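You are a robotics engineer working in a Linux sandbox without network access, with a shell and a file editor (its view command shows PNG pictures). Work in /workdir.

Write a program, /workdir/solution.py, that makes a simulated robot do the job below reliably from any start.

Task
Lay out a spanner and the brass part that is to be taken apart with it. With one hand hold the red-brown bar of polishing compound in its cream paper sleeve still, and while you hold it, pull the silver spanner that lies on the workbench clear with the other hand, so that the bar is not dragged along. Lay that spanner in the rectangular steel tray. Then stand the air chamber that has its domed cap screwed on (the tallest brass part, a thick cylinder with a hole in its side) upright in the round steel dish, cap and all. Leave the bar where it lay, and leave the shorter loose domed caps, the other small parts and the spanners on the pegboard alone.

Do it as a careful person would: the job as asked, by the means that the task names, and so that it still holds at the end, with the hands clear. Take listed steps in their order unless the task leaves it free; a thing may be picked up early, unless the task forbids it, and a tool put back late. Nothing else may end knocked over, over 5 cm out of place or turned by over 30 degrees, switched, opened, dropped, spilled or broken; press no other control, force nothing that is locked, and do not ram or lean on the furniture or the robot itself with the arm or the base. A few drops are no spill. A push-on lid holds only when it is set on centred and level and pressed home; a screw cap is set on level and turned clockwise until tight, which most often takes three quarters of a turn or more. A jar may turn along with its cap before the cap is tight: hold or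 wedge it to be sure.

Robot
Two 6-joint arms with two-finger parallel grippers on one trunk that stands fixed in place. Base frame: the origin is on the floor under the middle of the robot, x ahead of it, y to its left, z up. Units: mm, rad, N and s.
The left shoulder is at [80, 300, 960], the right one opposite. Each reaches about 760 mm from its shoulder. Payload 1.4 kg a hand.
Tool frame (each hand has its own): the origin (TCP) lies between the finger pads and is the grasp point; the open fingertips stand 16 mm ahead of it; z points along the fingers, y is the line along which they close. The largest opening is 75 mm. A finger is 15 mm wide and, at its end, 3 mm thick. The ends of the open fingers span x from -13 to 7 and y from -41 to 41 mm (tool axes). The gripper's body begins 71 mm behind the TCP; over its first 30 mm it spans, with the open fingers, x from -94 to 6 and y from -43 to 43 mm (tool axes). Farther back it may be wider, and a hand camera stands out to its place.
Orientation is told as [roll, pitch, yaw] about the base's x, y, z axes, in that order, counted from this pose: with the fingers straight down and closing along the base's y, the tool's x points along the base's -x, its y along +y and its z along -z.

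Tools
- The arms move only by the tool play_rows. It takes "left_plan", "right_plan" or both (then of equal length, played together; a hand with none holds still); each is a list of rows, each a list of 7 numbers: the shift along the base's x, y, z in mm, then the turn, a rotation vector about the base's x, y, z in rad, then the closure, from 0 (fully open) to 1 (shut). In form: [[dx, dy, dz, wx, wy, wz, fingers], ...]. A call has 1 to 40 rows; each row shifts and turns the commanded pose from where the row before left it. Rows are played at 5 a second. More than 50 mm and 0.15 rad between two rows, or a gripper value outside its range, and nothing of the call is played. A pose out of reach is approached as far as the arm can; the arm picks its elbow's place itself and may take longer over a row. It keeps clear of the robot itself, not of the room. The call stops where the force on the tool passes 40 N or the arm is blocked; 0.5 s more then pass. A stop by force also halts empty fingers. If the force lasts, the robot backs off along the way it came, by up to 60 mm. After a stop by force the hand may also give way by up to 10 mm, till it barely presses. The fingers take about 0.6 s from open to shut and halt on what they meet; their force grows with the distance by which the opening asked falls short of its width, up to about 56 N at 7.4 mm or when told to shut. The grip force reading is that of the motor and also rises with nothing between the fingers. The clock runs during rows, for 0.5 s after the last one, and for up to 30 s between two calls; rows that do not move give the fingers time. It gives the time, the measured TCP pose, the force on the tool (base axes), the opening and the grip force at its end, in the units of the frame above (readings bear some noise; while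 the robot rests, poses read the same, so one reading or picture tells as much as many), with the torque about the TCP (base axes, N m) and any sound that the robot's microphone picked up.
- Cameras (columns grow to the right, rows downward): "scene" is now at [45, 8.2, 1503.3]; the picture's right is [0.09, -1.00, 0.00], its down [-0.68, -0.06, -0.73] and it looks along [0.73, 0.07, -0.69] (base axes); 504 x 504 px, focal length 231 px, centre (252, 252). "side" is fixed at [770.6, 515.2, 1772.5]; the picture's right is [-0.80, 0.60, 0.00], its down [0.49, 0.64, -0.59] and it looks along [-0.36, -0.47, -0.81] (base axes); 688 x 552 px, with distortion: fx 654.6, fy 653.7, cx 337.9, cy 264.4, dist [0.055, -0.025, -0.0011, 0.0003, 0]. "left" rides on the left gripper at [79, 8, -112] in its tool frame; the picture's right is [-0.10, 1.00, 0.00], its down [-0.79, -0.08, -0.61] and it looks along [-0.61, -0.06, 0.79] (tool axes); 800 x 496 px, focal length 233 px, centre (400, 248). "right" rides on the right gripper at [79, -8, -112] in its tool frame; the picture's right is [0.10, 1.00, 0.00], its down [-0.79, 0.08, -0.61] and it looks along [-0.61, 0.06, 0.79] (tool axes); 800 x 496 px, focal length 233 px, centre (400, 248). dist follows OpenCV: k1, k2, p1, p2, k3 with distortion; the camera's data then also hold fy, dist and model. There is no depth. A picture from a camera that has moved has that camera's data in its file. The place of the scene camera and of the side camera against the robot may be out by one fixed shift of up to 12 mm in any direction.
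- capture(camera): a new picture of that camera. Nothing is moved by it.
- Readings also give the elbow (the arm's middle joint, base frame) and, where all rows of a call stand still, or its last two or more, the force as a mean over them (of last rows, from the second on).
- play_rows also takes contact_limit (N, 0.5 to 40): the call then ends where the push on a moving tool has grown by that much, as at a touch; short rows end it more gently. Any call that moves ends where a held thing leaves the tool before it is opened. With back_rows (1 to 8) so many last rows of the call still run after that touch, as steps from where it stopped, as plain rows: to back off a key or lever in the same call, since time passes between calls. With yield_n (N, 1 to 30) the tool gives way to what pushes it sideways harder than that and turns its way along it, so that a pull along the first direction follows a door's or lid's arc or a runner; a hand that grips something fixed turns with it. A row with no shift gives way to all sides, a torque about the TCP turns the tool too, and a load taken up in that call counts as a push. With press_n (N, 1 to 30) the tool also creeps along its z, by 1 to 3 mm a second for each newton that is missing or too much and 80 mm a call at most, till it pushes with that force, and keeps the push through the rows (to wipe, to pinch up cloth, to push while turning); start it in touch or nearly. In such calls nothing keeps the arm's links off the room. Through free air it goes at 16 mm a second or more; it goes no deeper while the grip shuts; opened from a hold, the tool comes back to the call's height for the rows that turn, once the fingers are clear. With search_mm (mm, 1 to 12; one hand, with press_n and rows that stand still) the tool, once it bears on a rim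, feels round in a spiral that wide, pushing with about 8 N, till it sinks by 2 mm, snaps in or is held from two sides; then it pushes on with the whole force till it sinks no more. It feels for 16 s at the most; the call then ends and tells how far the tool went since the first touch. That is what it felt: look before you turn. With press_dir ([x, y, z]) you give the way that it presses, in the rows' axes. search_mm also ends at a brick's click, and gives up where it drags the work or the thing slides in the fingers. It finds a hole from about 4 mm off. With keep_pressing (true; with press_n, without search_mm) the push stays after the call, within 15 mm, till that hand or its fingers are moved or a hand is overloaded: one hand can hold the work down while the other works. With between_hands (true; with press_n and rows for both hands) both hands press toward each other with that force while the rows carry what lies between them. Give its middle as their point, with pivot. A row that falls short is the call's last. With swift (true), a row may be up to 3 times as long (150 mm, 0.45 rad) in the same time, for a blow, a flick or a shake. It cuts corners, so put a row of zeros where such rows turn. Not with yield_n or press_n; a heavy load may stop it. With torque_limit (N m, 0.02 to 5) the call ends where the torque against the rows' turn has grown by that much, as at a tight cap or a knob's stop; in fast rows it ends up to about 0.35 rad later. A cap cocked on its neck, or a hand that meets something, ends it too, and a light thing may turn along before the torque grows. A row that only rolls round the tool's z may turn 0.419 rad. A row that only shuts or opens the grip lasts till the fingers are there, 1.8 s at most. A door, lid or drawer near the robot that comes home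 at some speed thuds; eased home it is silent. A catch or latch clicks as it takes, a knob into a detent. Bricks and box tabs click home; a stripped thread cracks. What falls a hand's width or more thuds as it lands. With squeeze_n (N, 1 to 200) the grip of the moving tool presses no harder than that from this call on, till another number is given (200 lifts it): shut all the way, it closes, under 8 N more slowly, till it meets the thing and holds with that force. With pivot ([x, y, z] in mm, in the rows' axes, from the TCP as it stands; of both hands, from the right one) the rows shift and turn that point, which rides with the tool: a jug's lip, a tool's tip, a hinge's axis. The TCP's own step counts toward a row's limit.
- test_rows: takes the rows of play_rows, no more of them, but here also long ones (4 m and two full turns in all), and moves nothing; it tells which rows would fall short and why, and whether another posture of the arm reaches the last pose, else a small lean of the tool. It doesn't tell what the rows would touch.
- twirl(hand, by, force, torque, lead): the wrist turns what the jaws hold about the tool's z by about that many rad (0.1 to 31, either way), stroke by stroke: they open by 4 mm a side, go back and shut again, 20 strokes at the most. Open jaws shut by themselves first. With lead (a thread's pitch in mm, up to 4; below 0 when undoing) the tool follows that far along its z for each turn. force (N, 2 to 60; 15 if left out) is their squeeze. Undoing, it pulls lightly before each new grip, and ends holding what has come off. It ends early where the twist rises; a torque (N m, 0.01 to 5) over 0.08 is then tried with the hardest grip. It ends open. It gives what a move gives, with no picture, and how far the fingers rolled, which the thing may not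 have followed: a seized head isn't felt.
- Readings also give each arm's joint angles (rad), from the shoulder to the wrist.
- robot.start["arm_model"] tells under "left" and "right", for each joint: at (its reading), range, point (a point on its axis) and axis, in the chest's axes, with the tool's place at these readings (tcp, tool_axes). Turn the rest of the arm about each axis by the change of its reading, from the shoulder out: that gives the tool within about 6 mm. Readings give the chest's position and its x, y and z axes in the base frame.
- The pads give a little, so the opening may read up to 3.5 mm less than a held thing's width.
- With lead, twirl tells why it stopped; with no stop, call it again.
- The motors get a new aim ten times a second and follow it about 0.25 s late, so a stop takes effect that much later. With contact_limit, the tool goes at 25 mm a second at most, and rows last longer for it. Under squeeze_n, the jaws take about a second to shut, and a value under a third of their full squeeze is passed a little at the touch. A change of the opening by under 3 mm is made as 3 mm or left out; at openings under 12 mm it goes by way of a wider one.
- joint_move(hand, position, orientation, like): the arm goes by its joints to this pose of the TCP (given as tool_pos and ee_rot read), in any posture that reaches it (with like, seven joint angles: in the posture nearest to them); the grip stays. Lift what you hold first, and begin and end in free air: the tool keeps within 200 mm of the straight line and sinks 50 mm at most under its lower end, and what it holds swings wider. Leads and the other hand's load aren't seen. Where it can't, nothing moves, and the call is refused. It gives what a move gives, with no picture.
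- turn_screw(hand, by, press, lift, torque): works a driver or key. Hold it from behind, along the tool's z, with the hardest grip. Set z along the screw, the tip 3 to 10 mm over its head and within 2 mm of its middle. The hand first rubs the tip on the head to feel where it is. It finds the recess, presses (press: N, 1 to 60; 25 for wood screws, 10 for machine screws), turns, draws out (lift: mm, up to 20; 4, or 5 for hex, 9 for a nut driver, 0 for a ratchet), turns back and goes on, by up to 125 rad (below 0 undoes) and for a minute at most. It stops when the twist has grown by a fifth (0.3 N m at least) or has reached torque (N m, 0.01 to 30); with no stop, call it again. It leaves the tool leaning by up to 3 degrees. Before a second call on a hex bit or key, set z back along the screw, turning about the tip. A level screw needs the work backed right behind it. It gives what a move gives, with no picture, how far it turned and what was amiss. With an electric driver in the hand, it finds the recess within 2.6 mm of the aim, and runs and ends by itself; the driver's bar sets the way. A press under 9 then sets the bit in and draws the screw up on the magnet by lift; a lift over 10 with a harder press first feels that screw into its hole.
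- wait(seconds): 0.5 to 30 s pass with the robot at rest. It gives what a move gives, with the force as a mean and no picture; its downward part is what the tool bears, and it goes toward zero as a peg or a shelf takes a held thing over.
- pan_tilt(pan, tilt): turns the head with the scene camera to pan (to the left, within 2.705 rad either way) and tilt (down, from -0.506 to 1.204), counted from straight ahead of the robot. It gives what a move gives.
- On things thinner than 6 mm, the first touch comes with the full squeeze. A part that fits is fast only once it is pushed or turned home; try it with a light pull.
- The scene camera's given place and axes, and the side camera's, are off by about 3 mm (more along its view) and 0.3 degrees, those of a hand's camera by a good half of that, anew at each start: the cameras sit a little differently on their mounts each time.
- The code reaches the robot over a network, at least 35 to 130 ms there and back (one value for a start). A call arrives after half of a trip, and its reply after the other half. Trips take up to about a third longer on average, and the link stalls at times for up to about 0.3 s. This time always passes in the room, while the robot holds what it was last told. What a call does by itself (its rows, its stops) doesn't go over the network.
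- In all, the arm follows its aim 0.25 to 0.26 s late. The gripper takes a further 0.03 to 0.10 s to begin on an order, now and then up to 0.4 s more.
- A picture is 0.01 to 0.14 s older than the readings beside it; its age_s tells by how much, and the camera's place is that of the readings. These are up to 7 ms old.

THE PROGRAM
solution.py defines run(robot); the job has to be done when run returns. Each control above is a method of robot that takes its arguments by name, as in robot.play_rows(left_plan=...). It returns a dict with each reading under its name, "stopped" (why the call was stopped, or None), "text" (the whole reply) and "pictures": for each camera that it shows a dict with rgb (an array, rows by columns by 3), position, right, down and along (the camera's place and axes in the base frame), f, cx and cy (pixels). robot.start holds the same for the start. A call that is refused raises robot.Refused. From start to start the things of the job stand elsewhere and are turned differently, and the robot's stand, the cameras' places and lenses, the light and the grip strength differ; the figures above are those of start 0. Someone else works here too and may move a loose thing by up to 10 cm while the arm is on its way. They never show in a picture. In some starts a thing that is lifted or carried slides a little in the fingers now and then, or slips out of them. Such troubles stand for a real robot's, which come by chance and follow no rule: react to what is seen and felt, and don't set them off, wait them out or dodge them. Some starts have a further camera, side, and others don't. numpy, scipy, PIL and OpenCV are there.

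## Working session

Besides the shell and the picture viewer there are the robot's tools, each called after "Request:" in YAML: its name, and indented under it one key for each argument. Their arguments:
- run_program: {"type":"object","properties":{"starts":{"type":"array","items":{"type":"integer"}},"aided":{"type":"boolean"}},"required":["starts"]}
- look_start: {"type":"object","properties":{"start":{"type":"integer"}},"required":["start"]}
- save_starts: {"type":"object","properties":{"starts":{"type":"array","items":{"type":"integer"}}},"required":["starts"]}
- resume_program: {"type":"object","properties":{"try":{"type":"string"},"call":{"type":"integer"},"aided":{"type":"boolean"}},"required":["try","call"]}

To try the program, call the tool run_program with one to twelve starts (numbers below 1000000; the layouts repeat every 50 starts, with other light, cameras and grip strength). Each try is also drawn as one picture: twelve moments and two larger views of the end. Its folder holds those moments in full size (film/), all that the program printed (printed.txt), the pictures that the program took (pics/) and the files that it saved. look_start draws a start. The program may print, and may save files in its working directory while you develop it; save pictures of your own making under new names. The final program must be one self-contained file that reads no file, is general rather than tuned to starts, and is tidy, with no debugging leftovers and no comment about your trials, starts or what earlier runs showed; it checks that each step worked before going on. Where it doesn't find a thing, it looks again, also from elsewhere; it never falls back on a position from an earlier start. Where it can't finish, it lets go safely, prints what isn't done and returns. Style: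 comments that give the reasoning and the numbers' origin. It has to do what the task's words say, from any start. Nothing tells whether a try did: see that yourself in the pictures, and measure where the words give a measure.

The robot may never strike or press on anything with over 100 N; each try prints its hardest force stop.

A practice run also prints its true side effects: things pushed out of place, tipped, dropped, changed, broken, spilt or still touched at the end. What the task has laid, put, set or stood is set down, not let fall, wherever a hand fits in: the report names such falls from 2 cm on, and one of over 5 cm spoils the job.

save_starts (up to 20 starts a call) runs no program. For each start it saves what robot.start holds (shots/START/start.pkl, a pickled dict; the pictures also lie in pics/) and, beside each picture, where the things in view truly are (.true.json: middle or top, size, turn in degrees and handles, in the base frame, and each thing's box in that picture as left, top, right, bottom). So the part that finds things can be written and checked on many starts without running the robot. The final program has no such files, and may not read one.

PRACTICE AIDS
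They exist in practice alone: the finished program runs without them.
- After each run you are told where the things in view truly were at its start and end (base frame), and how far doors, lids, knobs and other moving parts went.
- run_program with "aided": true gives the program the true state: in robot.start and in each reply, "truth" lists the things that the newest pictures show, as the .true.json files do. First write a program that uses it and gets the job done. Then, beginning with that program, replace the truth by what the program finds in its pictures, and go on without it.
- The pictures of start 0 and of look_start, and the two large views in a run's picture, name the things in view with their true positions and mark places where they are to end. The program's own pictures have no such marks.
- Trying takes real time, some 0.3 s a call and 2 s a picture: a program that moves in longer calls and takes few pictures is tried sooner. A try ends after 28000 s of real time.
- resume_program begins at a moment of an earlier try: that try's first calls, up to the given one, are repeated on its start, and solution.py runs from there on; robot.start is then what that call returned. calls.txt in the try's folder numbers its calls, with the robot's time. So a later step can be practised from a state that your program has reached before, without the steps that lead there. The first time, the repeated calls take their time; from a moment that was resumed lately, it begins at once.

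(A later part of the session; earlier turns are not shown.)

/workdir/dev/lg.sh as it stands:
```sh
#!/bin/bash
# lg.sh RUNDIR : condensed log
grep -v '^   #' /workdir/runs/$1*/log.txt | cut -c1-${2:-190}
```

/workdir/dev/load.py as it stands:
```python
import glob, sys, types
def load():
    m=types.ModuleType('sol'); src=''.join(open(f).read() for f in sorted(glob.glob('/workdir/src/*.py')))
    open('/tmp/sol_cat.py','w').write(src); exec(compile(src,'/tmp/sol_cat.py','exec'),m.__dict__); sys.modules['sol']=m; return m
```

```bash
cd /workdir && cat src/c_shapes.py; cat dev/vs.py; python dev/vs.py 026_start250 58 72
```

```text
# ---------------------------------------------------------------- the things' shapes
# Sizes were measured in close-up pictures. Each thing's frame has its origin under its middle,
# on the surface that it rests on, and x along its length.

def line(start, end, spacing):
    count = max(2, int(np.linalg.norm(np.subtract(end, start)) / spacing) + 1)
    return np.linspace(start, end, count)


def arc(x, y, radius, start, end, z, spacing):
    count = max(3, int(np.radians(abs(end - start)) * radius / spacing) + 1)
    angle = np.radians(np.linspace(start, end, count))
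    return np.column_stack([x + radius * np.cos(angle), y + radius * np.sin(angle), 0 * angle + z])


def rectangle(half_x, half_y, corner, z, spacing):
    """A rectangle with round corners, counter-clockwise."""
    bends = [arc(sx * (half_x - corner), sy * (half_y - corner), corner, a, a + 90, z, spacing)
             for sx, sy, a in ((1, 1, 0), (-1, 1, 90), (-1, -1, 180), (1, -1, 270))]
    sides = [line(bends[i - 1][-1], bends[i][0], spacing)[:-1] for i in range(4)]
    return np.concatenate([part for pair in zip(sides, bends) for part in pair])


def lattice(xs, ys, zs):
    return np.column_stack(combinations(xs, ys, zs)).astype(float)


# Colours as ranges of (brightness, red over green, green over blue), in natural logs, less
# those of the bare bench nearby. They span what the head and hand cameras show of each.
GROUND = ((-0.6, -0.05, -0.2), (0.15, 0.05, 0.1))
CREAM = ((0.35, -0.08, -0.15), (1.4, 0.1, 0.15))
RED_BROWN = ((-0.6, 0.15, -0.1), (0.5, 0.8, 0.25))
STEEL = ((0.25, -0.15, -0.3), (1.6, 0.1, 0.03))
DULL_STEEL = ((-0.2, -0.15, -0.45), (1.4, 0.1, -0.03))
BRASS = ((-1.1, 0.08, 0.1), (0.0, 0.4, 0.55))
PALE_BRASS = ((0.1, 0.02, -0.08), (1.1, 0.2, 0.2))      # when it lies and mirrors the ceiling
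COLOUR_SLACK = np.array([0.15, 0.05, 0.08])


class Shape:
    """What a thing looks like, and the room that it takes.

    edges    polylines that show in a picture
    feet     polylines at the foot of a wall, which show only to an eye on their right
    patches  pairs of points and the colour to be seen there
    solid    points that fill the thing, for keeping clear of it
    period   the turn about z after which it looks the same; 0 for a round thing
    """

    def __init__(self, edges, patches, solid, period, feet=()):
        lines = list(edges) + list(feet)
        self.points = np.concatenate([(c[1:] + c[:-1]) / 2 for c in lines])
        self.tangents = unit(np.concatenate([np.diff(c, axis=0) for c in lines]))
        self.is_foot = np.arange(len(self.points)) >= sum(len(c) - 1 for c in edges)
        self.patches, self.solid, self.period = patches, solid, period
        self.middle = (solid.min(0) + solid.max(0)) / 2
        self.lengthwise = EX if period else UP
        self.relief = None

    def underside(self, T):
        """How high the thing's lowest point is above the bench."""
        return (T[..., 2, :3] @ self.solid.T).min(-1) + T[..., 2, 3] - BENCH

    def yaw_range(self, T):
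        """A round thing that has fallen over is no longer the same all round."""
        return self.period or 2 * np.pi * (T[2, 2] < 0.9)

    def varied(self, T, steps):
        """Poses from rows of a shift in x and y and a turn about the thing's middle."""
        middles = moved(T @ pose(self.middle), steps * (1, 1, 0), steps * UP)
        if self.relief is not None:
            middles = self.settled(middles)
        return middles @ pose(-self.middle)

    def dropped_on(self, relief):
        """The same shape, whose varied poses come to rest on a bench map of heights."""
        shape = copy(self)
        shape.relief = relief
        return shape

    def settled(self, middles):
        """One picture barely tells height from distance, so the height is reckoned instead: the
        thing sinks and tips lengthwise until its middle is as low as the relief allows. Only what
        is under its centre line and short of its very ends can bear it; it would slide off else."""
        axis = axes(middles) @ self.lengthwise
        heading = unit(axis * (1, 1, 0)) * (axis[:, 2:] < 0.99)
        hinge = np.cross(heading, UP)
        level = moved(middles, 0, -hinge * np.arcsin(np.clip(axis[:, 2:], -1, 1)))
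        body = (self.solid - self.middle) @ axes(level[0]).T
        length, depth = 0.9 * (body @ heading[0]).max(), -body[:, 2].min()
        along = np.arange(-length, length + 1, 3)
        keel = place(middles)[:, None] + along[:, None] * heading[:, None]
        profile = BENCH + sample(self.relief, BenchMap.cell_of(keel))
        leans = np.arange(-40, 41) * 0.02
        heights = np.array([(profile - along * np.tan(lean) + depth / np.cos(lean))[
            :, abs(along - depth * np.sin(lean)) <= max(length * np.cos(lean), depth)].max(1)
            for lean in leans])
        return moved(level, np.outer(heights.min(0) - place(level)[:, 2], UP),
                     hinge * leans[heights.argmin(0), None])

    def facing(self, poses, eye):
        """The poses in which the edges and patches are drawn for this eye."""
        return poses

    def contour(self, poses, eye, every):
        """Points on the edges at these poses, their directions, and which of them show."""
        turned = np.swapaxes(axes(poses), -1, -2)
        points, tangents = apply(poses, self.points[::every]), self.tangents[::every] @ turned
        outward = np.cross(self.tangents[::every], UP) @ turned
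        return points, tangents, ~self.is_foot[::every] | (dot(outward, eye - points) > 0)


class TurnedShape(Shape):
    """A domed part turned about its z. It is drawn for an eye on its -x side and follows the
    eye round; the dome's outline also tips to stay square to the line of sight."""

    def __init__(self, edges, patches, solid, dome_height, dome_radius):
        self.dome_centre = dome_height * UP
        dome = arc(0, 0, dome_radius, -90, 90, 0, 1.2)[:, ::-1] + self.dome_centre
        super().__init__(edges + [dome], patches, solid, 0)
        self.on_dome = np.arange(len(self.points)) > len(self.points) - len(dome)

    def facing(self, poses, eye):
        axis = poses[:, :3, 2]
        side = unit(np.cross(axis, place(poses) - eye))
        return pose(place(poses), np.stack([np.cross(side, axis), side, axis], 2))

    def contour(self, poses, eye, every):
        poses = self.facing(poses, eye)
        points, tangents, shown = super().contour(poses, eye, every)
        centre = apply(poses, self.dome_centre[None])
        sight, side = unit(centre[:, 0] - eye), poses[:, :3, 1]
        tipped = np.stack([sight, side, np.cross(sight, side)], 1)
        dome = self.on_dome[::every]
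        points[:, dome] = centre + (self.points[::every][dome] - self.dome_centre) @ tipped
        tangents[:, dome] = self.tangents[::every][dome] @ tipped
        return points, tangents, shown


def spanner_shape():
    # 174 long: a ring of 21 x 9 at -x, a shaft 12.5 wide whose middle is 3.8 above the bench,
    # and a head of 30 x 6.5 whose 13 jaw is set at 15 degrees.
    x = np.arange(-66, 62, 2.5)
    half_width = np.interp(x, (-66, -45, 25, 48, 61), (6.4, 5.9, 6.4, 7.1, 9))
    shaft = [np.column_stack([x, s * half_width, 0 * x + 3.8]) for s in (1, -1)]
    ring = [arc(-76.5, 0, 10.5, 0, 360, 8, 2), arc(-76.5, 0, 7.2, 0, 360, 9, 2)]
    ring_feet = [arc(-76.5, 0, 10.5, 45, 315, 0.3, 2), arc(-76.5, 0, 7.2, 360, 0, 0.3, 2)]
    head = pose((74.5, 0, 0), about(UP, np.radians(15)))
    jaws = [apply(head, line(start, (-1.9, s * 6.6, 6.5), 2))
            for s in (1, -1) for start in ((-5.3, 0, 6.5), (12, s * 6.6, 6.5))]
    cheeks, cheek_feet = [[apply(head, arc(0, 0, 15, *span, z, 2))
                           for span in ((33, 135), (-135, -33))] for z in (5.5, 0.3)]
    edges = shaft + ring + jaws + cheeks
    along = np.linspace(-55, 55, 8)
    patches = [(lattice(along, [0], [5]), STEEL), (lattice(along, [-19, 19], [2]), GROUND)]
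    feet = ring_feet + cheek_feet
    return Shape(edges, patches, np.concatenate(edges + feet)[::2], 2 * np.pi, feet)


def bar_shape():
    # 120 x 36 x 26; the sleeve ends 36 short of the +x end.
    return Shape([rectangle(60, 18, 1.5, 25.5, 3), line((24, -18, 26), (24, 18, 26), 3)],
                 [(lattice([-52, -30, -8, 15], [-11, 0, 11], [26]), CREAM),
                  (lattice([33, 50], [-9, 0, 9], [26]), RED_BROWN)],
                 lattice(np.linspace(-60, 60, 21), np.linspace(-18, 18, 7), [2, 10, 18, 26]),
                 2 * np.pi, feet=[rectangle(60, 18, 1.5, 0.5, 6)])


def tray_shape():
    # 170 x 115 x 22 over the rim, with a floor of 156 x 101.
    return Shape([rectangle(84.5, 57, 13, 21.5, 4)],
                 [(lattice([-50, -17, 17, 50], [-25, 0, 25], [12]), STEEL)],
                 np.concatenate([rectangle(84, 56.5, 13, z, 4) for z in (2, 12, 22)]), np.pi,
                 feet=[rectangle(78, 50.5, 6, 4.5, 4)[::-1]])


def dish_shape():
    # 150 across and 42 high, with a floor 125 across.
    return Shape([arc(0, 0, 74.5, 0, 360, 41.5, 4)],
                 [(lattice([-35, 0, 35], [-35, 0, 35], [42]), DULL_STEEL),
                  (arc(0, 0, 95, 0, 360, 30, 40), GROUND)],
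                 np.concatenate([arc(0, 0, 74, 0, 360, z, 4) for z in (2, 16, 29, 42)]), 0,
                 feet=[arc(0, 0, 62.5, 360, 0, 14, 4)])


def chamber_shape(colour):
    # A body of 30 x 42 with a flange at its foot, and on it a cap 25 across with a knurled band;
    # 87 high in all.
    flanks = [line((0, s * r, z0), (0, s * r, z1), 2.5) for s in (1, -1)
              for r, z0, z1 in ((14.6, 2, 42), (12.5, 42, 74))]
    bands = [arc(0, 0, r, 100, 260, z, 3)
             for r, z in ((15, 0.5), (15, 3.5), (14.2, 42), (13.8, 49.5), (13.8, 52.5))]
    solid = np.concatenate([arc(0, 0, 15 if z < 80 else 7, 0, 360, z, 6)
                            for z in np.linspace(0, 87, 12)])
    patches = [(lattice([0], [-6, 6], [0, 12, 24, 36]), colour),
               (lattice([0], [-5, 5], [48, 58, 68]), colour),
               (lattice([0], [-26, 26], [0, 15, 30, 45]), GROUND)]
    return TurnedShape(flanks + bands, patches, solid, 74.5, 13)


SHAPES = {"bar": bar_shape(), "spanner": spanner_shape(), "tray": tray_shape(),
          "dish": dish_shape(), "chamber": chamber_shape(BRASS)}
FALLEN = chamber_shape(PALE_BRASS)


def shape_at(name, T):
    return FALLEN if name == "chamber" and T[2, 2] < 0.9 else SHAPES[name]


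# ---------------------------------------------------------------- finding things

# edges   how well the picture's edges fit the pose       score   the same times the colours' fit
Sighting = namedtuple("Sighting", "pose edges score")


def likeness(shape, views, poses, slack):
    """How well the views' edges follow the shape's at each pose: 0 by chance, near 1 at best.

    Edges count up to about slack mm away. What no view shows counts as chance.
    """
    every = max(1, int(slack))
    total, shown, full = np.zeros(len(poses)), np.zeros(len(poses)), np.ones(len(poses))
    for view in views:
        eye = place(view.camera)
        distance = np.linalg.norm(place(poses).mean(0) - eye)
        field = view.edges(0.4 * slack * view.focal / distance)
        for first in range(0, len(poses), 4000):
            part = slice(first, first + 4000)
            points, tangents, facing = shape.contour(poses[part], eye, every)
            uv = view.project(points)
            du, dv = np.moveaxis(view.project(points + tangents) - uv, -1, 0)
            found = sample(field, uv)
            agree = (found[..., 0] * (dv * dv - du * du) - found[..., 1] * 2 * du * dv)
            total[part] += dot(agree / (du * du + dv * dv + 1e-9), facing)
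            shown[part] += dot(found[..., 2], facing)
            full[part] = facing.sum(1)
    return total / np.maximum(shown, 0.6 * full * len(views))


def patch_fit(view, poses, points, colours):
    """How many of the points show a colour in the given range, and how many are in view."""
    uv = view.project(apply(poses, points))
    ground = sample(view.ground, BenchMap.cell_of(place(poses)))
    colour = sample(view.colour, uv) - ground[:, None]
    excess = (colour - np.clip(colour, *colours)) / COLOUR_SLACK
    free = sample(view.free, uv)
    return dot(np.exp(-np.minimum(dot(excess, excess), 20)), free), free.sum(1)


def colour_fit(shape, views, poses):
    """From 0 to 1: how well the shape's patches have their colours at each pose."""
    # A thing that is off the bench is in the tray or the dish, and has no bare bench beside it.
    on_bench = shape.underside(poses) < 2
    fit, count = 1.0, 0
    for patch in shape.patches:
        right, shown = np.sum([patch_fit(view, shape.facing(poses, place(view.camera)), *patch)
                               for view in views], 0)
        counts = on_bench | (patch[1] is not GROUND)
        fit, count = fit * (right / (shown + 1e-3)) ** counts, count + counts
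    return fit ** (1 / count)


def newness(shape, views, poses):
    """From 0 to 1: how far the picture has changed at each pose. Where it hasn't, a dropped thing
    can't have come to lie, however much a rim or a row of brass parts may look like it."""
    points, share = apply(poses, shape.solid[::len(shape.solid) // 25]), np.ones(len(poses))
    for view in views:
        if view.changed is not None and shape.relief is not None:
            share *= sample(view.changed, view.project(points)).mean(1) ** 2
    return share


def climb(merit, best, moves, slacks):
    """Pattern search for the row of numbers with the highest merit(rows, slack)."""
    pattern = np.transpose(combinations(*[(0, -1, 1)] * len(moves))) @ moves
    for slack in slacks:
        for _ in range(8):
            tries = best + pattern * slack * 0.7
            choice = merit(tries, slack).argmax()
            best = tries[choice]
            if choice == 0:
                break
    return best


def polish(shape, views, start, doubt=0.0):
    """The pose near start at which the edges fit best, less that doubt for each mm away."""
    def merit(steps, slack):
        return (likeness(shape, views, shape.varied(start, steps), slack)
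                - doubt * np.linalg.norm(steps[:, :2], axis=1))

    # A turn of 1/60 rad moves a thing's outline by about 1 mm.
    moves = [EX, EY, UP / 60] if shape.yaw_range(start) else [EX, EY]
    best = shape.varied(start, climb(merit, np.zeros(3), moves, (4, 2, 1, 0.5, 0.25))[None])
    edges = likeness(shape, views, best, 0.25)[0]
    return Sighting(best[0], edges, edges * colour_fit(shape, views, best)[0])


def search(shape, views, about_there, reach):
    """Sightings of a thing that rests as in about_there, within reach of that in x and y.

    The first view proposes poses, by colours and then by edges; all views together judge them.
    """
    step, view = 5.0, views[0]
    x, y = combinations(*[np.arange(-r, r + 1, step) for r in reach])
    shifts = np.column_stack([x, y, 0 * x])
    # Where bare bench shows at the thing's middle, no turn of it needs trying.
    core = shape.middle + lattice([-3, 3], [-3, 3], [0])
    poses = shape.varied(about_there, shifts)
    bare, shown = patch_fit(view, poses, core, GROUND)
    shifts = shifts[(bare < 0.9 * shown) | (np.hypot(x, y) < 2 * step)]
    # Turns of 0.13 rad move the ends of the longest things by no more than a step.
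    yaws = np.arange(0, max(shape.yaw_range(about_there), 0.1), 0.13)
    poses = np.concatenate([shape.varied(about_there, shifts + yaw * UP) for yaw in yaws])
    tint = np.concatenate([colour_fit(shape, [view], part) * newness(shape, views, part)
                           for part in in_parts(poses, 5000)])
    shortlist = np.argsort(-tint)[:max(10000, np.sum(tint > 0.6))]
    poses = poses[shortlist]
    scores = likeness(shape, [view], poses, step) * tint[shortlist]
    middles = place(poses @ pose(shape.middle))
    # Either end may be the one in front: the ends differ only in small details.
    ends = np.outer([0, np.pi] if yaws[-1] > np.pi else [0], UP)
    found = []
    for _ in range(5):
        best = scores.argmax()
        scores[np.linalg.norm(middles - middles[best], axis=1) < 15] = -1
        found += [polish(shape, views, start) for start in shape.varied(poses[best], ends)]
    return [s._replace(score=s.score * newness(shape, views, s.pose[None])[0]) for s in found]
# vs.py run [numbers...] : tile views
import sys,glob,cv2,numpy as np
d=glob.glob('/workdir/runs/'+sys.argv[1]+'*')[0]
fs=[d+'/v%03d.png'%int(n) for n in sys.argv[2:]] or sorted(glob.glob(d+'/v*.png'))
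ims=[cv2.imread(f) for f in fs]; n=2 if len(ims)<=6 else 3
if n==3: ims=[cv2.resize(i,None,fx=.66,fy=.66,interpolation=cv2.INTER_AREA) for i in ims]
n=min(n,len(ims))
while len(ims)%n: ims.append(ims[0]*0)
cv2.imwrite('/tmp/o.png',np.vstack([np.hstack(ims[i:i+n]) for i in range(0,len(ims),n)]))
```

View /tmp/o.png

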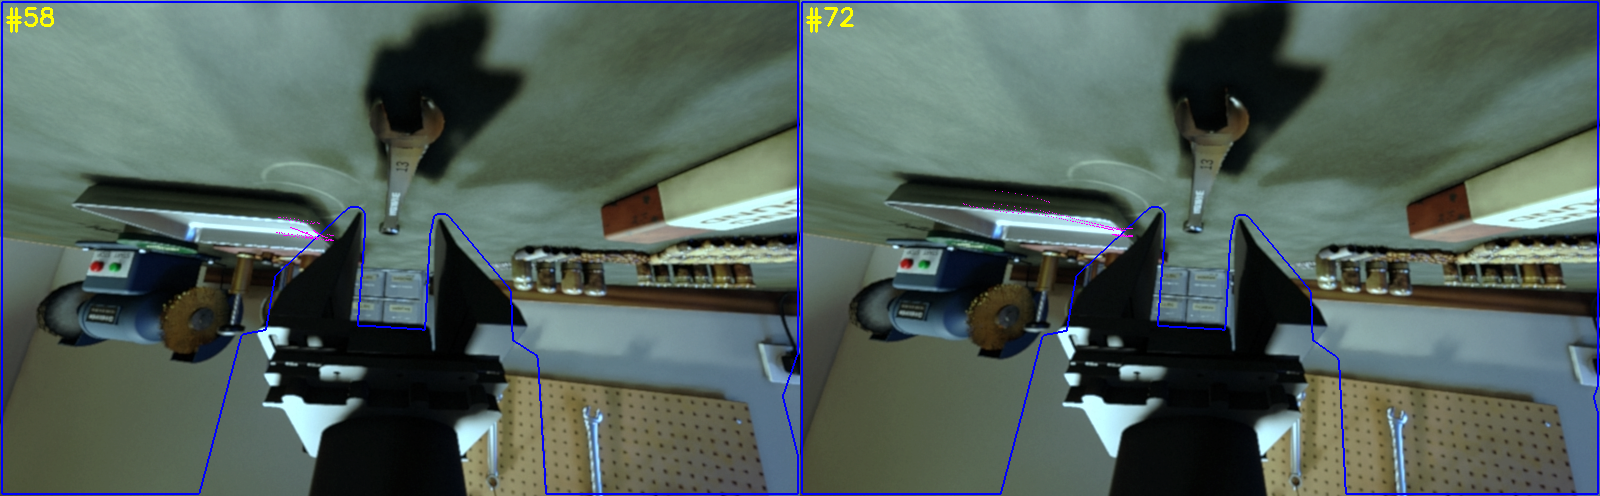

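```bash
cd /workdir && dev/lg.sh 026_start210 200 | grep -v 'found bar\|found dish\|found chamber\|travel\|MISSING' | sed -n 14,95p; cat dev/replay.py; cat dev/t_look3.py
```

```text
  look bar [409.2  28.4 880. ] y45 t0 edge 0.64 col 0.55 free 1.00 true [407.  21. 893.] y44 t0
  descended to +1.2 (until -12), off line 1.3
  gripped 36.7
  grip RAKE right u45 v18 yaw135 tilt10 pitch48
  view #27 r m0.72 [ 2.5 10.4  9.1] [ 3.3 -2.4 -2. ]
  look spanner [602.5   2.2 880. ] y-94 t0 edge 0.54 col 0.85 free 1.00 true [599.  -7. 884.] y-94 t1
  descended to +23.6 (until 24), off line 3.8
  view #33 r m0.66 [-0.6  6.9 10.4] [ 3.3 -2.7 -2. ]
  look spanner [603.2   2.4 880. ] y-94 t0 edge 0.49 col 0.85 free 1.00 true [599.  -7. 884.] y-94 t1
  descended to -1.1 (until -12), off line 2.6
  predicted spanner [570.6  12.7 880. ] y-121 t0
!! Trying again: the spanner first had to be raked within reach.
 115s recover spanner the spanner first ha
 125s find 
  view #50 r m0.74 [0.  3.6 9.9] [ 3.6 -4.3 -3.3]
  found tray [ 543.  -229.6  880. ] y36 t0 edge 0.66 score 0.66 true [ 540. -236.  891.] y36 t0
  view #52 r m0.78 [-3.5 11.9  7.1] [ 3.7 -5.  -3.3]
  found spanner [533.5   2.9 879.7] y-107 t0 edge 0.56 score 0.47 true [530.  -6. 884.] y-107 t1
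 174s take right spanner 2695
  grip u4 z17 yaw180 tilt6 pitch48
  view #55 r m0.63 [2.  7.3 9.4] [ 2.4 -1.6 -2.6]
  look spanner [532.    5.6 879.7] y-107 t0 edge 0.48 col 0.99 free 1.00 true [530.  -6. 884.] y-107 t1
  descended to +23.4 (until 24), off line 5.4
  view #61 r m0.53 [-2.5  3.6 11.4] [ 2.5 -1.9 -2.4]
  look spanner [532.    4.9 879.7] y-107 t0 edge 0.37 col 1.00 free 1.00 true [530.  -6. 884.] y-107 t1
  descended to +2.2 (until -12), off line 3.3
  gripped 12.6
 241s pull_clear right
 256s put right
  view #76 r m0.63 [1.1 8.  9.2] [ 2.5 -1.5 -2.2] load spanner [537.5   8.1 924.2] y-106 t2 sc 0.36 slip [-0.4  3.9 -2.4] -1 true [535.  -3. 927.] y-108 t2
  view #78 r m0.60 [-0.6  4.8 13.2] [ 4.  -3.9 -1.9] load spanner [ 541.4 -229.5  936.8] y-173 t5 sc 0.55 slip [-1.3  3.1 -2.1] -4 true [ 530. -237.  940.] y-173 t6
  look tray [ 545.8 -230.8  880. ] y36 t0 edge 0.62 col 1.00 free 0.55 true [ 540. -236.  891.] y36 t0
  descended to +28.1 (until 30), off line 0.9
  view #83 r m0.59 [-0.3  3.7 12.2] [ 3.9 -4.1 -2.7] load spanner [ 545.7 -231.4  910.9] y-175 t0 sc 0.50 slip [-1.3  3.3 -1.8] -4 true [ 536. -240.  915.] y-175 t4
  look tray [ 544.6 -229.1  880. ] y35 t0 edge 0.57 col 1.00 free 0.67 true [ 540. -236.  891.] y36 t0
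  descended to -0.1 (until -15), off line 4.8
  view #91 r m0.43 [ 0.6  3.3 12.6] [ 3.9 -3.4 -2. ] load spanner [ 548.4 -230.7  882.5] y-174 t15 sc 0.35 slip [ 1.6  2.  -2.1] 12 true [ 540. -237.  888.] y-175 t4
!! Trying again: the spanner has not come to rest.
 303s recover spanner the spanner has not 
 315s find 
  view #96 r m0.66 [-0.8  2.7 12.4] [ 4.  -3.9 -2.4] load spanner [ 551.4 -229.4  949.7] y-175 t2 sc 0.52 slip [-1.7  3.3 -1.8] -5 true [ 541. -237.  953.] y-175 t4
  found tray [ 538.2 -230.8  880. ] y36 t0 edge 0.58 score 0.54 true [ 534. -236.  891.] y35 t0
 318s put right
  view #97 r m0.66 [-0.8  2.8 12.4] [ 4.  -3.9 -2.4] load spanner [ 550.7 -229.3  949.9] y-175 t2 sc 0.52 slip [-1.4  3.4 -2.4] -5 true [ 541. -237.  953.] y-175 t4
  view #99 r m0.57 [6.2 1.7 6. ] [ 1.9 -1.8 -2.6] load spanner [ 547.  -229.8  943.2] y-115 t1 sc 0.55 slip [-4.   3.3 -4.3] -7 true [ 540. -238.  943.] y-115 t5
  look tray [ 540.  -232.7  880. ] y35 t0 edge 0.49 col 1.00 free 0.60 true [ 534. -236.  891.] y35 t0
  descended to +29.6 (until 30), off line 0.4
  view #103 r m0.43 [ 1.8 -0.4  6.1] [ 2.2 -2.2 -3.3] load spanner [ 536.  -234.   912.3] y-116 t2 sc 0.46 slip [-1.8  3.6 -0.5] -5 true [ 529. -245.  917.] y-116 t4
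  look tray [ 539.2 -232.9  880. ] y35 t0 edge 0.61 col 1.00 free 0.71 true [ 534. -236.  891.] y35 t0
  descended to +7.2 (until -15), off line 3.1
  view #112 r m0.21 [ 1.8 -0.4  6.1] [ 2.2 -2.2 -3.3] load spanner [ 556.4 -196.3  896.5] y-115 t8 sc 0.41 slip [-31.5   4.3  21.9] -11 true [ 535. -243.  898.] y-114 t6
!! Trying again: the spanner has not come to rest.
 369s recover spanner the spanner has not 
 381s find 
  view #118 r m0.50 [ 4.5 -0.5  5.4] [ 1.9 -1.9 -3.1] load spanner [ 550.7 -214.8  925.4] y-113 t4 sc 0.38 slip [-14.3   3.4  12.3] -8 true [ 536. -243.  931.] y-114 t7
 384s put right
  view #119 r m0.50 [4.5 0.  5.1] [ 1.9 -2.  -3.2] load spanner [ 550.5 -215.1  925.3] y-113 t4 sc 0.37 slip [-13.8   3.4  11.5] -8 true [ 536. -243.  931.] y-114 t7
  view #121 r m0.63 [-0.6  2.7 11.8] [ 3.9 -3.9 -2.4] load spanner [ 544.5 -226.8  943.3] y-172 t1 sc 0.37 slip [-20.4   2.6  18.7] -5 true [ 507. -236.  951.] y-174 t9
  look tray [ 538.5 -231.   880. ] y35 t0 edge 0.65 col 1.00 free 0.75 true [ 534. -236.  891.] y35 t0
  descended to +26.0 (until 30), off line 1.7
  view #126 r m0.54 [-0.5  5.5 12.1] [ 3.9 -4.2 -2.4] load spanner [ 510.1 -229.9  912.5] y-176 t18 sc 0.40 slip [-1.9  2.5 -1.1] 12 true [ 499. -236.  917.] y-176 t8
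  look tray [ 571.  -273.9  880. ] y-143 t0 edge 0.42 col 0.61 free 0.59 true [ 534. -236.  891.] y35 t0
!! Trying again: the tray has moved.
 415s recover spanner the tray has moved
 425s find 
  view #131 r m0.62 [-0.8  4.9 12.1] [ 4.  -4.1 -2.4] load spanner [ 507.2 -230.7  952.1] y-176 t19 sc 0.35 slip [-0.3  2.3 -3.7] 13 true [ 499. -236.  955.] y-176 t8
  found tray [ 538.2 -230.8  880. ] y36 t0 edge 0.53 score 0.46 true [ 534. -236.  891.] y35 t0
 428s put right
  view #132 r m0.62 [-0.6  5.  12.1] [ 3.9 -4.1 -2.5] load spanner [ 506.1 -230.7  952.3] y-176 t19 sc 0.35 slip [ 0.5  2.3 -4.8] 13 true [ 499. -236.  955.] y-176 t8
!! Trying again: there is no room to set the spanner down.
 434s recover spanner there is no room to 
 434s release_bar 
 450s find 
  view #138 l m0.76 [0.  8.6 1.2] [-0.6  1.1 -1.8]
  view #139 r m0.62 [-0.6  4.9 12.1] [ 4.  -4.1 -2.4] load spanner [ 508.  -231.   952.5] y-176 t18 sc 0.33 slip [-1.1  2.1 -3.6] 12 true [ 499. -236.  955.] y-176 t8
  found tray [ 538.5 -230.3  880. ] y36 t0 edge 0.56 score 0.49 true [ 534. -236.  891.] y35 t0
 455s put right
  view #140 r m0.60 [-0.5  4.9 12.1] [ 3.9 -4.1 -2.5] load spanner [ 474.2 -233.8  962. ] y-176 t19 sc 0.38 slip [ 17.8   1.7 -33.5] 13 true [ 499. -236.  955.] y-176 t8
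!! Trying again: there is no room to set the spanner down.
 461s recover spanner there is no room to 
 461s release_bar 
 461s find 
# replay.py RUN... : re-run each run's own solution against its recorded replies; dump the state before each hand view
import sys,os,glob,pickle,copy,types,io,contextlib,numpy as np
def replay(d):
    full=open(d+'/solution.py').read(); src=full.split('DEV_WRAP =')[0]+'\ndbg=print\n'+('#'+full.split('# experiment',1)[1] if '# experiment' in full else '')
    m=types.ModuleType('m'); exec(src,m.__dict__)
    C=pickle.load(open(d+'/calls.pkl','rb')); st=dict(i=0); out=[]
    class R:
        start=C[0][2]
        class Refused(Exception): pass
        def __getattr__(s,n):
            def g(**k):
                st['i']+=1
                if st['i']>int(os.environ.get('UPTO',999)): raise KeyboardInterrupt
                c=C[st['i']]; assert c[0]==n,(st['i'],c[0],n); return c[2]
            return g
    hv=m.Job.hand_view; lk=m.Job.look
    def snap(job): return dict(things=copy.deepcopy(job.things),arms={a.hand:{k:copy.deepcopy(getattr(a,k)) for k in 'shift spin read opening load seat first_seat'.split()} for a in job.arms})
    def hv2(job,arm):
        s=dict(n=st['i']+1,hand=arm.hand,before=snap(job),name=st.pop('name',None)); v=hv(job,arm); s['after']=snap(job); out.append(s); st['job']=job; return v
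    def lk2(job,arm,name): st['name']=name; return lk(job,arm,name)
    m.Job.hand_view=hv2; m.Job.look=lk2
    with contextlib.redirect_stdout(io.StringIO()), contextlib.suppress(KeyboardInterrupt): m.run(R())
    pickle.dump(out,open(d+'/states.pkl','wb')); print(d,len(out),st['i'],len(C))
for a in sys.argv[1:]:
    for d in sorted(glob.glob('/workdir/runs/'+a+'*')):
        if not os.path.exists(d+'/states.pkl'): replay(d)
from data import *
L=pickle.load(open('/tmp/l1.pkl','rb'))+pickle.load(open('/tmp/l2.pkl','rb'))
def same(name,A,B):
    s,a=apart(A,B); return s<20 and (a<.2 or not SHAPES[name].period)
for w in (0,0.5,1,2):
  for k in (1.1,1.2,1.3):
    m=lambda s:s[1]+w*s[2]; fa=[]; miss=[]
    for r in L:
        rv=[s for s in r['rv'] if abs(place(s[0])-place(r['B'])).max()<120]
        best=max(rv,key=m); f=best if m(best)>k*m(r['f']) else r['f']
        alarm=f[1]<.22 or not same(r['name'],f[0],r['before'])
        if r['k']==0 and alarm: fa.append(r['name'])
        if r['k'] and not alarm and not same(r['name'],f[0],r['t'][0]): miss.append(r['name'])
    print(w,k,'FA',fa,'miss',miss)
```

```bash
cd /workdir && python dev/vs.py 026_start210 83 91 112 126 131 140; dev/lg.sh 026_start210 200 | grep -v 'found bar\|found dish\|found chamber\|travel\|MISSING' | sed -n 105,135p; cat dev/t_seat2.py; cat dev/states.py
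```

```text
  view #146 l m0.76 [0.  8.8 1.3] [-0.5  1.1 -1.9]
  view #147 r m0.62 [-0.6  4.8 12. ] [ 4.  -4.1 -2.4] load spanner [ 507.  -230.8  951.6] y-176 t19 sc 0.33 slip [ 0.2  2.3 -3.6] 13 true [ 499. -236.  955.] y-176 t8
  found tray [ 538.4 -230.6  880. ] y36 t0 edge 0.56 score 0.50 true [ 534. -236.  891.] y35 t0
 482s put right
  view #148 r m0.62 [-0.7  4.8 12.1] [ 4.  -4.1 -2.4] load spanner [ 507.8 -230.8  951.6] y-176 t19 sc 0.33 slip [-0.4  2.3 -3. ] 13 true [ 499. -236.  955.] y-176 t8
!! Trying again: there is no room to set the spanner down.
 489s recover spanner there is no room to 
  descended to +239.6 (until 0), off line 14.4
 506s release_bar 
 506s find 
  view #159 l m0.78 [0.  8.9 1.1] [-0.5  1.1 -1.9]
  view #160 r m0.74 [-0.1  4.3  9.5] [ 3.6 -4.4 -3.2]
  found spanner [ 521.2 -229.4  892.3] y-175 t6 edge 0.50 score 0.42 true [ 514. -236.  898.] y-175 t6
  found tray [ 537.1 -230.   880. ] y36 t0 edge 0.62 score 0.57 true [ 534. -237.  891.] y35 t0
 522s take right spanner 2065
  grip u-11 z17 yaw180 tilt0 pitch24
  view #163 r m0.66 [4.8 7.6 3.3] [ 3.  -4.3 -3.7]
  look spanner [ 520.7 -229.6  892.3] y-175 t6 edge 0.63 col 0.89 free 1.00 true [ 514. -236.  898.] y-175 t6
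  descended to +16.3 (until 24), off line 2.5
  view #166 r m0.64 [2.8 7.7 3.4] [ 2.8 -4.2 -3.8]
  look spanner [ 520.7 -228.9  892.3] y-175 t6 edge 0.55 col 0.34 free 1.00 true [ 514. -236.  898.] y-175 t6
  descended to -3.7 (until -5), off line 0.8
  gripped 12.6
 559s put right
  view #176 r m0.64 [4.8 7.7 3.6] [ 2.8 -4.2 -3.8] load spanner [ 520.7 -226.4  929.4] y-173 t7 sc 0.57 slip [ 0.   3.5 -0.3] 1 true [ 515. -234.  933.] y-174 t7
  view #178 r m0.65 [2.5 7.1 5.1] [ 3.1 -4.1 -3.5] load spanner [ 532.7 -229.9  925.6] y-173 t2 sc 0.56 slip [-0.3  3.3 -0.1] 1 true [ 526. -237.  930.] y-175 t3
  look tray [ 539.4 -230.7  880. ] y35 t0 edge 0.67 col 1.00 free 0.64 true [ 534. -237.  891.] y35 t0
  descended to +30.4 (until 30), off line 1.6
  view #181 r m0.66 [1.4 6.1 6.4] [ 3.3 -4.1 -3.4] load spanner [ 536.2 -230.5  918.6] y-174 t0 sc 0.60 slip [ 0.3  3.6 -0.8] 1 true [ 529. -238.  922.] y-176 t2
  look tray [ 539.5 -230.5  880. ] y36 t0 edge 0.66 col 1.00 free 0.65 true [ 534. -237.  891.] y35 t0
  descended to +2.6 (until -15), off line 1.0
from states import *
import sys
np.set_printoptions(precision=0,suppress=True,formatter={'float':lambda x:'%4.0f'%x})
cfg=eval(sys.argv[1]); pats=sys.argv[2:] or ['012','013']
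E={}
for R in runs(*pats):
    last={}
    for st in R.S:
        arm=R.set(st,'after')
        if not arm.load: continue
        old=arm.seat; first=arm.first_seat
        v=R.job.capture(arm.hand); v.camera=arm.tcp@np.linalg.inv(arm.read)@v.camera; R.job.hide_arms(v,arm)
        sc=lambda:likeness(SHAPES[arm.load],[v],(arm.tcp@arm.seat)[None],.3)[0]
        row=[(R.err(arm.load,arm.tcp@old),sc())]
        for i,pl in enumerate(cfg):
            v=R.job.capture(arm.hand); v.camera=arm.tcp@np.linalg.inv(arm.read)@v.camera
            sol.SEAT_PLAY.update(spanner=np.array(pl[0]),chamber=np.array(pl[1]))
            k=(i,first.tobytes()); arm.seat=last.get(k,first); t=time.time(); R.job.measure_seat(arm,v); last[k]=arm.seat; row.append((R.err(arm.load,arm.tcp@arm.seat),sc()))
        E.setdefault(arm.load,[]).append([np.r_[np.hypot(*e[:2]),abs(e[2:]),s] for e,s in row])
        if max(np.hypot(*e[:2]) for e,s in row)>7 or max(abs(e[3:]).max() for e,s in row)>3.5: print(R.tag[4:],st['n'],arm.load[:2],*['%s %.2f'%r for r in row])
np.set_printoptions(precision=2,formatter={})
for n,e in E.items(): print(n,len(e)); print(np.sqrt((np.array(e)**2).mean(0)))
print(time.time()-t)
from data import *
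import sol,copy
def runs(*pats):
    for p in pats:
        for d in sorted(glob.glob('/workdir/runs/'+p+'*')):
            if glob.glob(d+'/states.pkl'): yield Run(d)
class Run:
    def __init__(s,d):
        s.d=d; s.tag=d.split('/')[-1]; s.C=pickle.load(open(d+'/calls.pkl','rb')); s.S=pickle.load(open(d+'/states.pkl','rb'))
        class R:
            start=s.C[0][2]
            def capture(_,camera): return s.C[s.n][2]
        s.job=Job(R()); s.n=next(i for i,c in enumerate(s.C) if c[0]=='capture'); s.scene=s.job.capture('scene'); s.job.bench=BenchMap(s.scene)
        T0={}
        for c in s.C[:s.S[2]['n']]:
            for t in c[2].get('truth') or []: T0.setdefault(t['name'],t)
        th=s.S[2]["before"]["things"]; s.job.first_view=s.scene; s.marks=[(np.array(T0[N[n]]['centre'][:2]),place(th[n])[:2]-T0[N[n]]['centre'][:2]) for n in th if N[n] in T0]
    def offset(s,p):
        w=np.array([1/(np.linalg.norm(a-p[:2])**2+60**2) for a,_ in s.marks]); return np.r_[w@np.array([b for _,b in s.marks])/w.sum(),0]
    def set(s,st,when='before'):
        s.n=st['n']; s.job.things.clear(); s.job.things.update(copy.deepcopy(st[when]['things']))
        for a in s.job.arms: a.__dict__.update(copy.deepcopy(st[when]['arms'][a.hand]))
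        return next(a for a in s.job.arms if a.hand==st['hand'])
    def true(s,name):
        for i in range(s.n,-1,-1):
            for t in s.C[i][2].get('truth') or []:
                if t['name']==N[name]: return t
    def err(s,name,T):
        t=s.true(name); c=np.array(t['centre']); loc={'chamber':21,'spanner':4,'bar':13,'tray':11,'dish':21}[name]
        e=(T@[0,0,loc,1])[:3]-c-s.offset(c)
        per=np.degrees(SHAPES[name].period); dy=(np.degrees(np.arctan2(T[1,0],T[0,0]))-t['yaw']+per/2)%per-per/2 if per else 0
        return np.r_[e,dy,np.degrees(np.arccos(min(1,T[2,2])))-t['tilt']]
```

View /tmp/o.png

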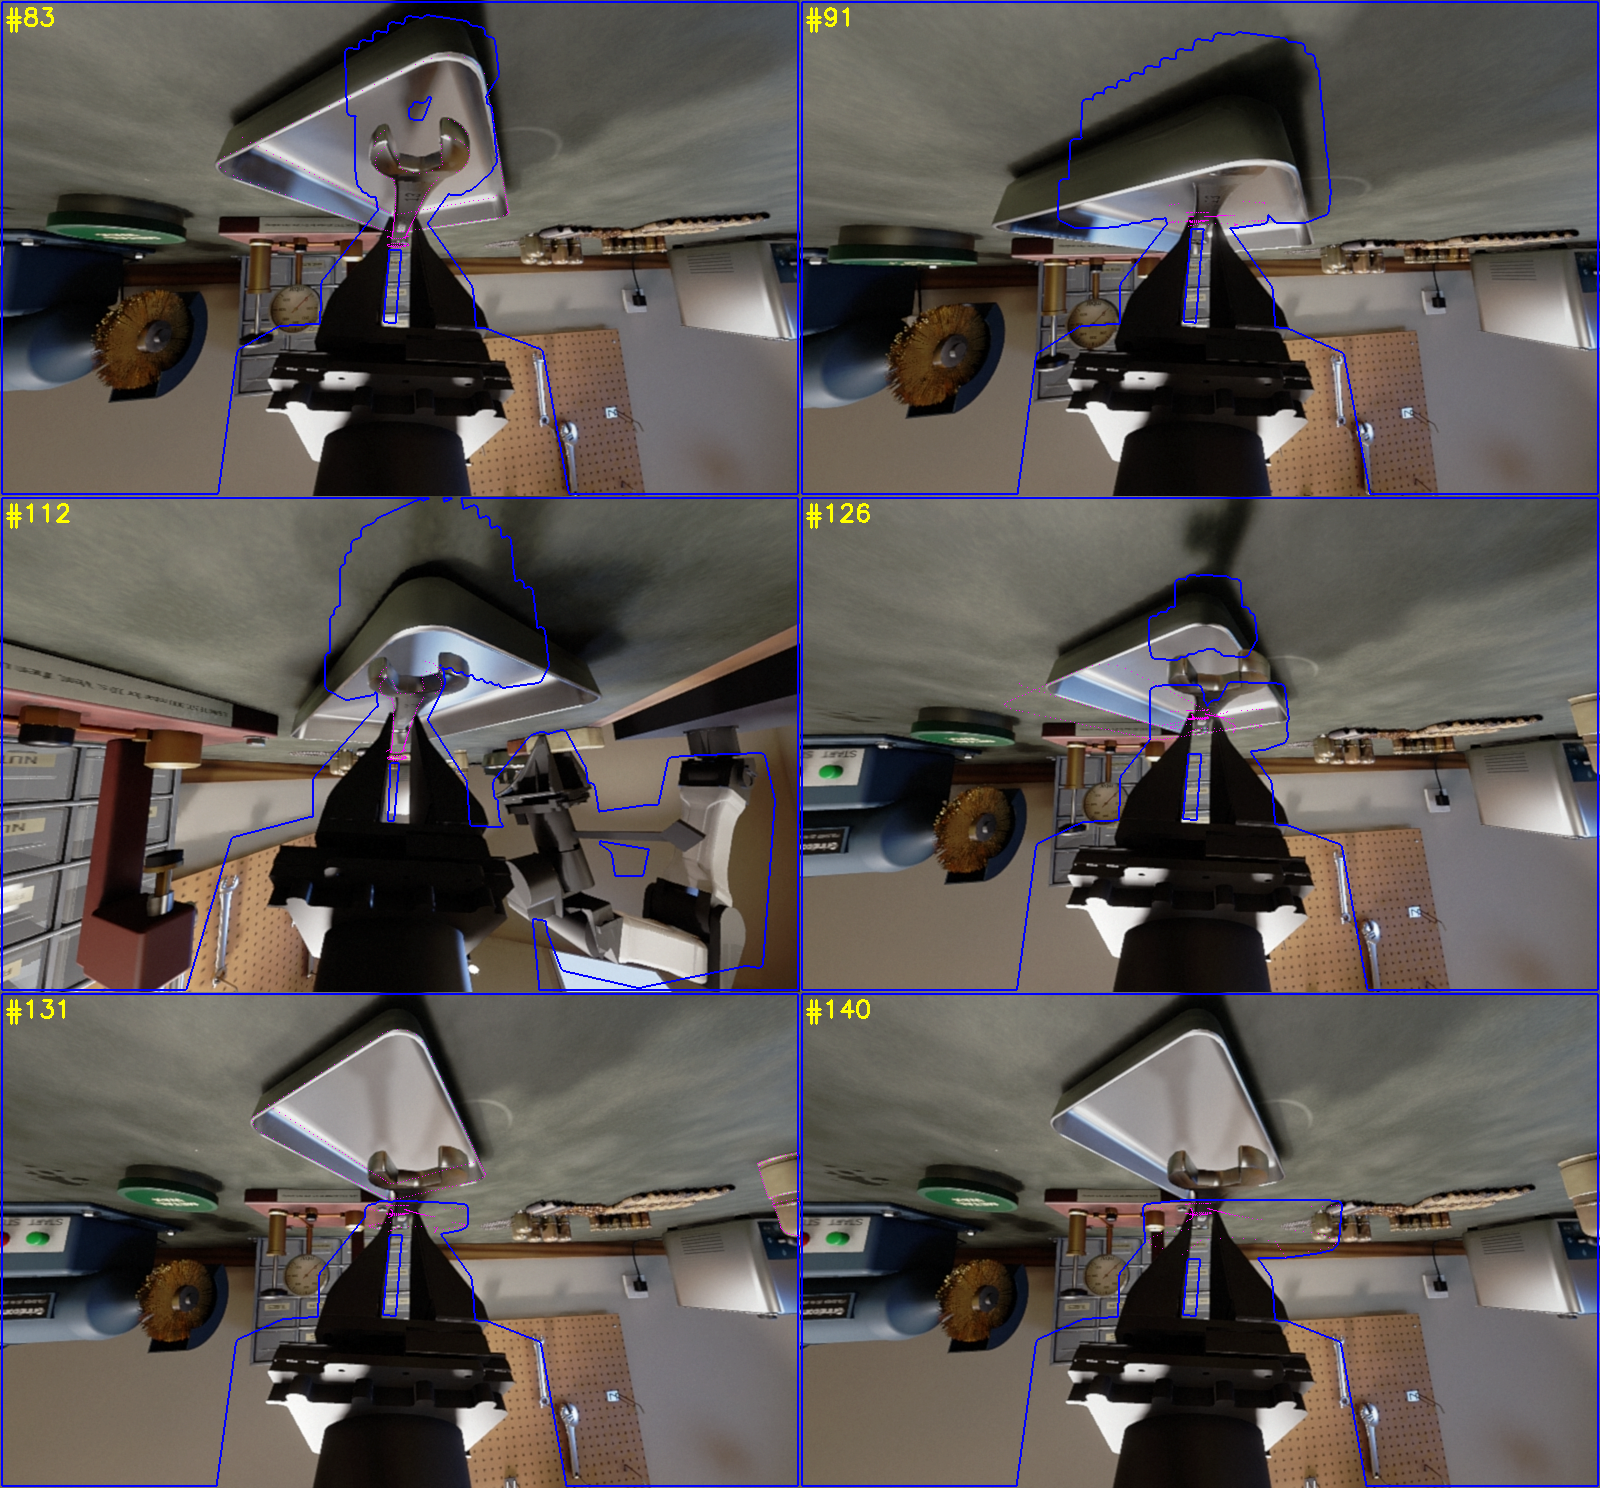

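```bash
cd /workdir/dev && export OMP_NUM_THREADS=1 OPENBLAS_NUM_THREADS=1; ls ../runs/*/states.pkl | wc -l; for d in ../runs/*/; do [ -f $d/states.pkl -a -f $d/calls.pkl ] && echo -n "$(basename $d) "; done; echo; echo no states:; for d in ../runs/02*/; do [ ! -f $d/states.pkl -a -f $d/calls.pkl ] && echo -n "$(basename $d) "; done; echo; cat data.py; (timeout 560 python replay.py 026_start210 026_start223 > /tmp/r1.txt 2>&1 &) ; timeout 560 python replay.py 026_start250 026_start260; cat /tmp/r1.txt
```

```text
18
012_start12 013_start0 013_start10 013_start17 013_start23 014_start51 014_start54 014_start55 014_start57 014_start61 016_start52 017_start56 
no states:
020_start19 020_start21 020_start53 021_start169 021_start170 021_start171 021_start172 021_start174 021_start175 022_start22 022_start24 022_start25 022_start26 022_start27 022_start28 023_start200 023_start202 023_start212 023_start217 024_start207 025_start204 025_start209 025_start210 025_start211 025_start213 025_start214 026_start210 026_start223 026_start250 026_start260 
import sys,time,pickle,json; sys.path.insert(0,'/workdir/dev')
from load import load; load()
from sol import *
np.set_printoptions(precision=2,suppress=True,linewidth=190)
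N={'bar':'bar of polishing compound','spanner':'13 mm spanner','tray':'steel parts tray','dish':'steel parts dish','chamber':'air chamber'}
def truth(s):
    T={}
    for c in ('scene','left','right','side'):
        try:
            for t in json.load(open(f'/workdir/shots/{s%50}/pics/000_{c}.true.json'))['things']: T.setdefault(t['name'],t)
        except FileNotFoundError: pass
    out={}
    for n,k in N.items():
        t=T.get(k) or T.get({'tray':'parts tray','dish':'dish'}.get(n)); c=t.get('centre') or t['top']
        out[n]=pose((c[0],c[1],BENCH),about(UP,np.radians(t['yaw'])))
    return out
def save(f,im): cv2.imwrite(f,np.ascontiguousarray(im[...,::-1]))
def tile(ims,n):
    h=max(i.shape[0] for i in ims); w=max(i.shape[1] for i in ims)
    ims=[cv2.copyMakeBorder(i,0,h-i.shape[0],0,w-i.shape[1],0) for i in ims]
    while len(ims)%n: ims.append(np.zeros_like(ims[0]))
    return np.vstack([np.hstack(ims[i:i+n]) for i in range(0,len(ims),n)])
def rgb(v): return np.clip(np.exp(v.log)-8,0,255).astype(np.uint8)
def draw(im,v,shape,T,col=(255,0,255),k=1):
    P,_,f=shape.contour(T[None],place(v.camera),1)
    for u in (v.project(P[0][f[0]])+.5)*k:
        if 0<=u[0]<im.shape[1] and 0<=u[1]<im.shape[0]: im[int(u[1]),int(u[0])]=col
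def views(s):
    L=pickle.load(open(f'/workdir/runs/005_start{s}/log.pkl','rb'))
    v0=View(L[0]); v0.tag='scene'; M=BenchMap(v0); out=[v0]
    for c in L[2:]:
        v=View(c); v.tag=c['tag']; v.cam=c['cam']; m=np.ones(v.free.shape,np.uint8)
        cv2.fillPoly(m,[np.array([[335,200],[350,200],[350,330],[455,330],[455,200],[475,200],[600,320],[530,496],[280,496],[200,330]])],0); v.free*=m
        v.fix,v.match=M.register(v,np.array(c['read'][c['cam']+'_tool_pos'])); out.append(v)
    return M,out
import glob,os
def runviews(run):
    d=glob.glob('/workdir/runs/'+run+'*')[0]; C=pickle.load(open(d+'/calls.pkl','rb')); out={}
    for r in pickle.load(open(d+'/views.pkl','rb')):
        rep=C[r['n']][2]; cam=C[r['n']][1]['camera']; v=View(rep['pictures'][cam]); v.as_read=v.camera; v.camera=r['camera']; v.free=np.float32(r['free']); v.tcp=r['tcp']; v.held=r['held']; v.found=r['found']; v.truth={t['name']:t for t in rep.get('truth') or []}; v.cam=cam; v.n=r['n']; out[r['n']]=v
    return C,out
def crop(v,shape,Ts,k=3,pad=25,cols=((255,0,255),(0,255,0),(0,255,255))):
    im=cv2.resize((255*(rgb(v)/255.)**.7).astype(np.uint8),None,fx=k,fy=k,interpolation=cv2.INTER_CUBIC)
    for T,c in zip(Ts,cols):
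        P,_,f=shape.contour(T[None],place(v.camera),1)
        for u in (v.project(P[0][f[0]])+.5)*k: cv2.circle(im,(int(u[0]),int(u[1])),1,c,-1)
    uv=v.project(apply(Ts[0],shape.solid)); a=np.maximum(uv.min(0)-pad,0).astype(int)*k; b=(uv.max(0)+pad).astype(int)*k
    return im[a[1]:b[1],a[0]:b[0]]
/workdir/runs/026_start250 38 215 216
/workdir/runs/026_start260 26 152 153
```

```bash
cd /workdir/dev && export OMP_NUM_THREADS=1 OPENBLAS_NUM_THREADS=1; cat /tmp/r1.txt; ls ../runs/026*/states.pkl; (for r in 026_start210 026_start223 020_start19 020_start21 020_start53 021_start169 021_start170 021_start171 021_start172 021_start174 021_start175; do python replay.py $r 2>&1 | tail -1; done > /tmp/r1.txt &) ; for r in 022_start22 022_start24 022_start25 022_start26 022_start27 022_start28 023_start200 023_start202 023_start212 023_start217; do python replay.py $r 2>&1 | tail -1; done; sleep 120; cat /tmp/r1.txt
```

```text
/workdir/runs/026_start210 52 241 242
/workdir/runs/026_start223 23 137 138
../runs/026_start210/states.pkl
../runs/026_start223/states.pkl
../runs/026_start250/states.pkl
../runs/026_start260/states.pkl
/workdir/runs/022_start22 23 142 143
/workdir/runs/022_start24 20 108 109
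/workdir/runs/022_start25 25 135 136
/workdir/runs/022_start26 20 114 115
/workdir/runs/022_start27 24 133 134
/workdir/runs/022_start28 20 107 108
/workdir/runs/023_start200 20 118 119
/workdir/runs/023_start202 20 103 104
/workdir/runs/023_start212 27 154 155
/workdir/runs/023_start217 27 145 146
Still running in the background as job /tmp/bash_jobs.1000/2596b2532a1b (pid 3430).
```

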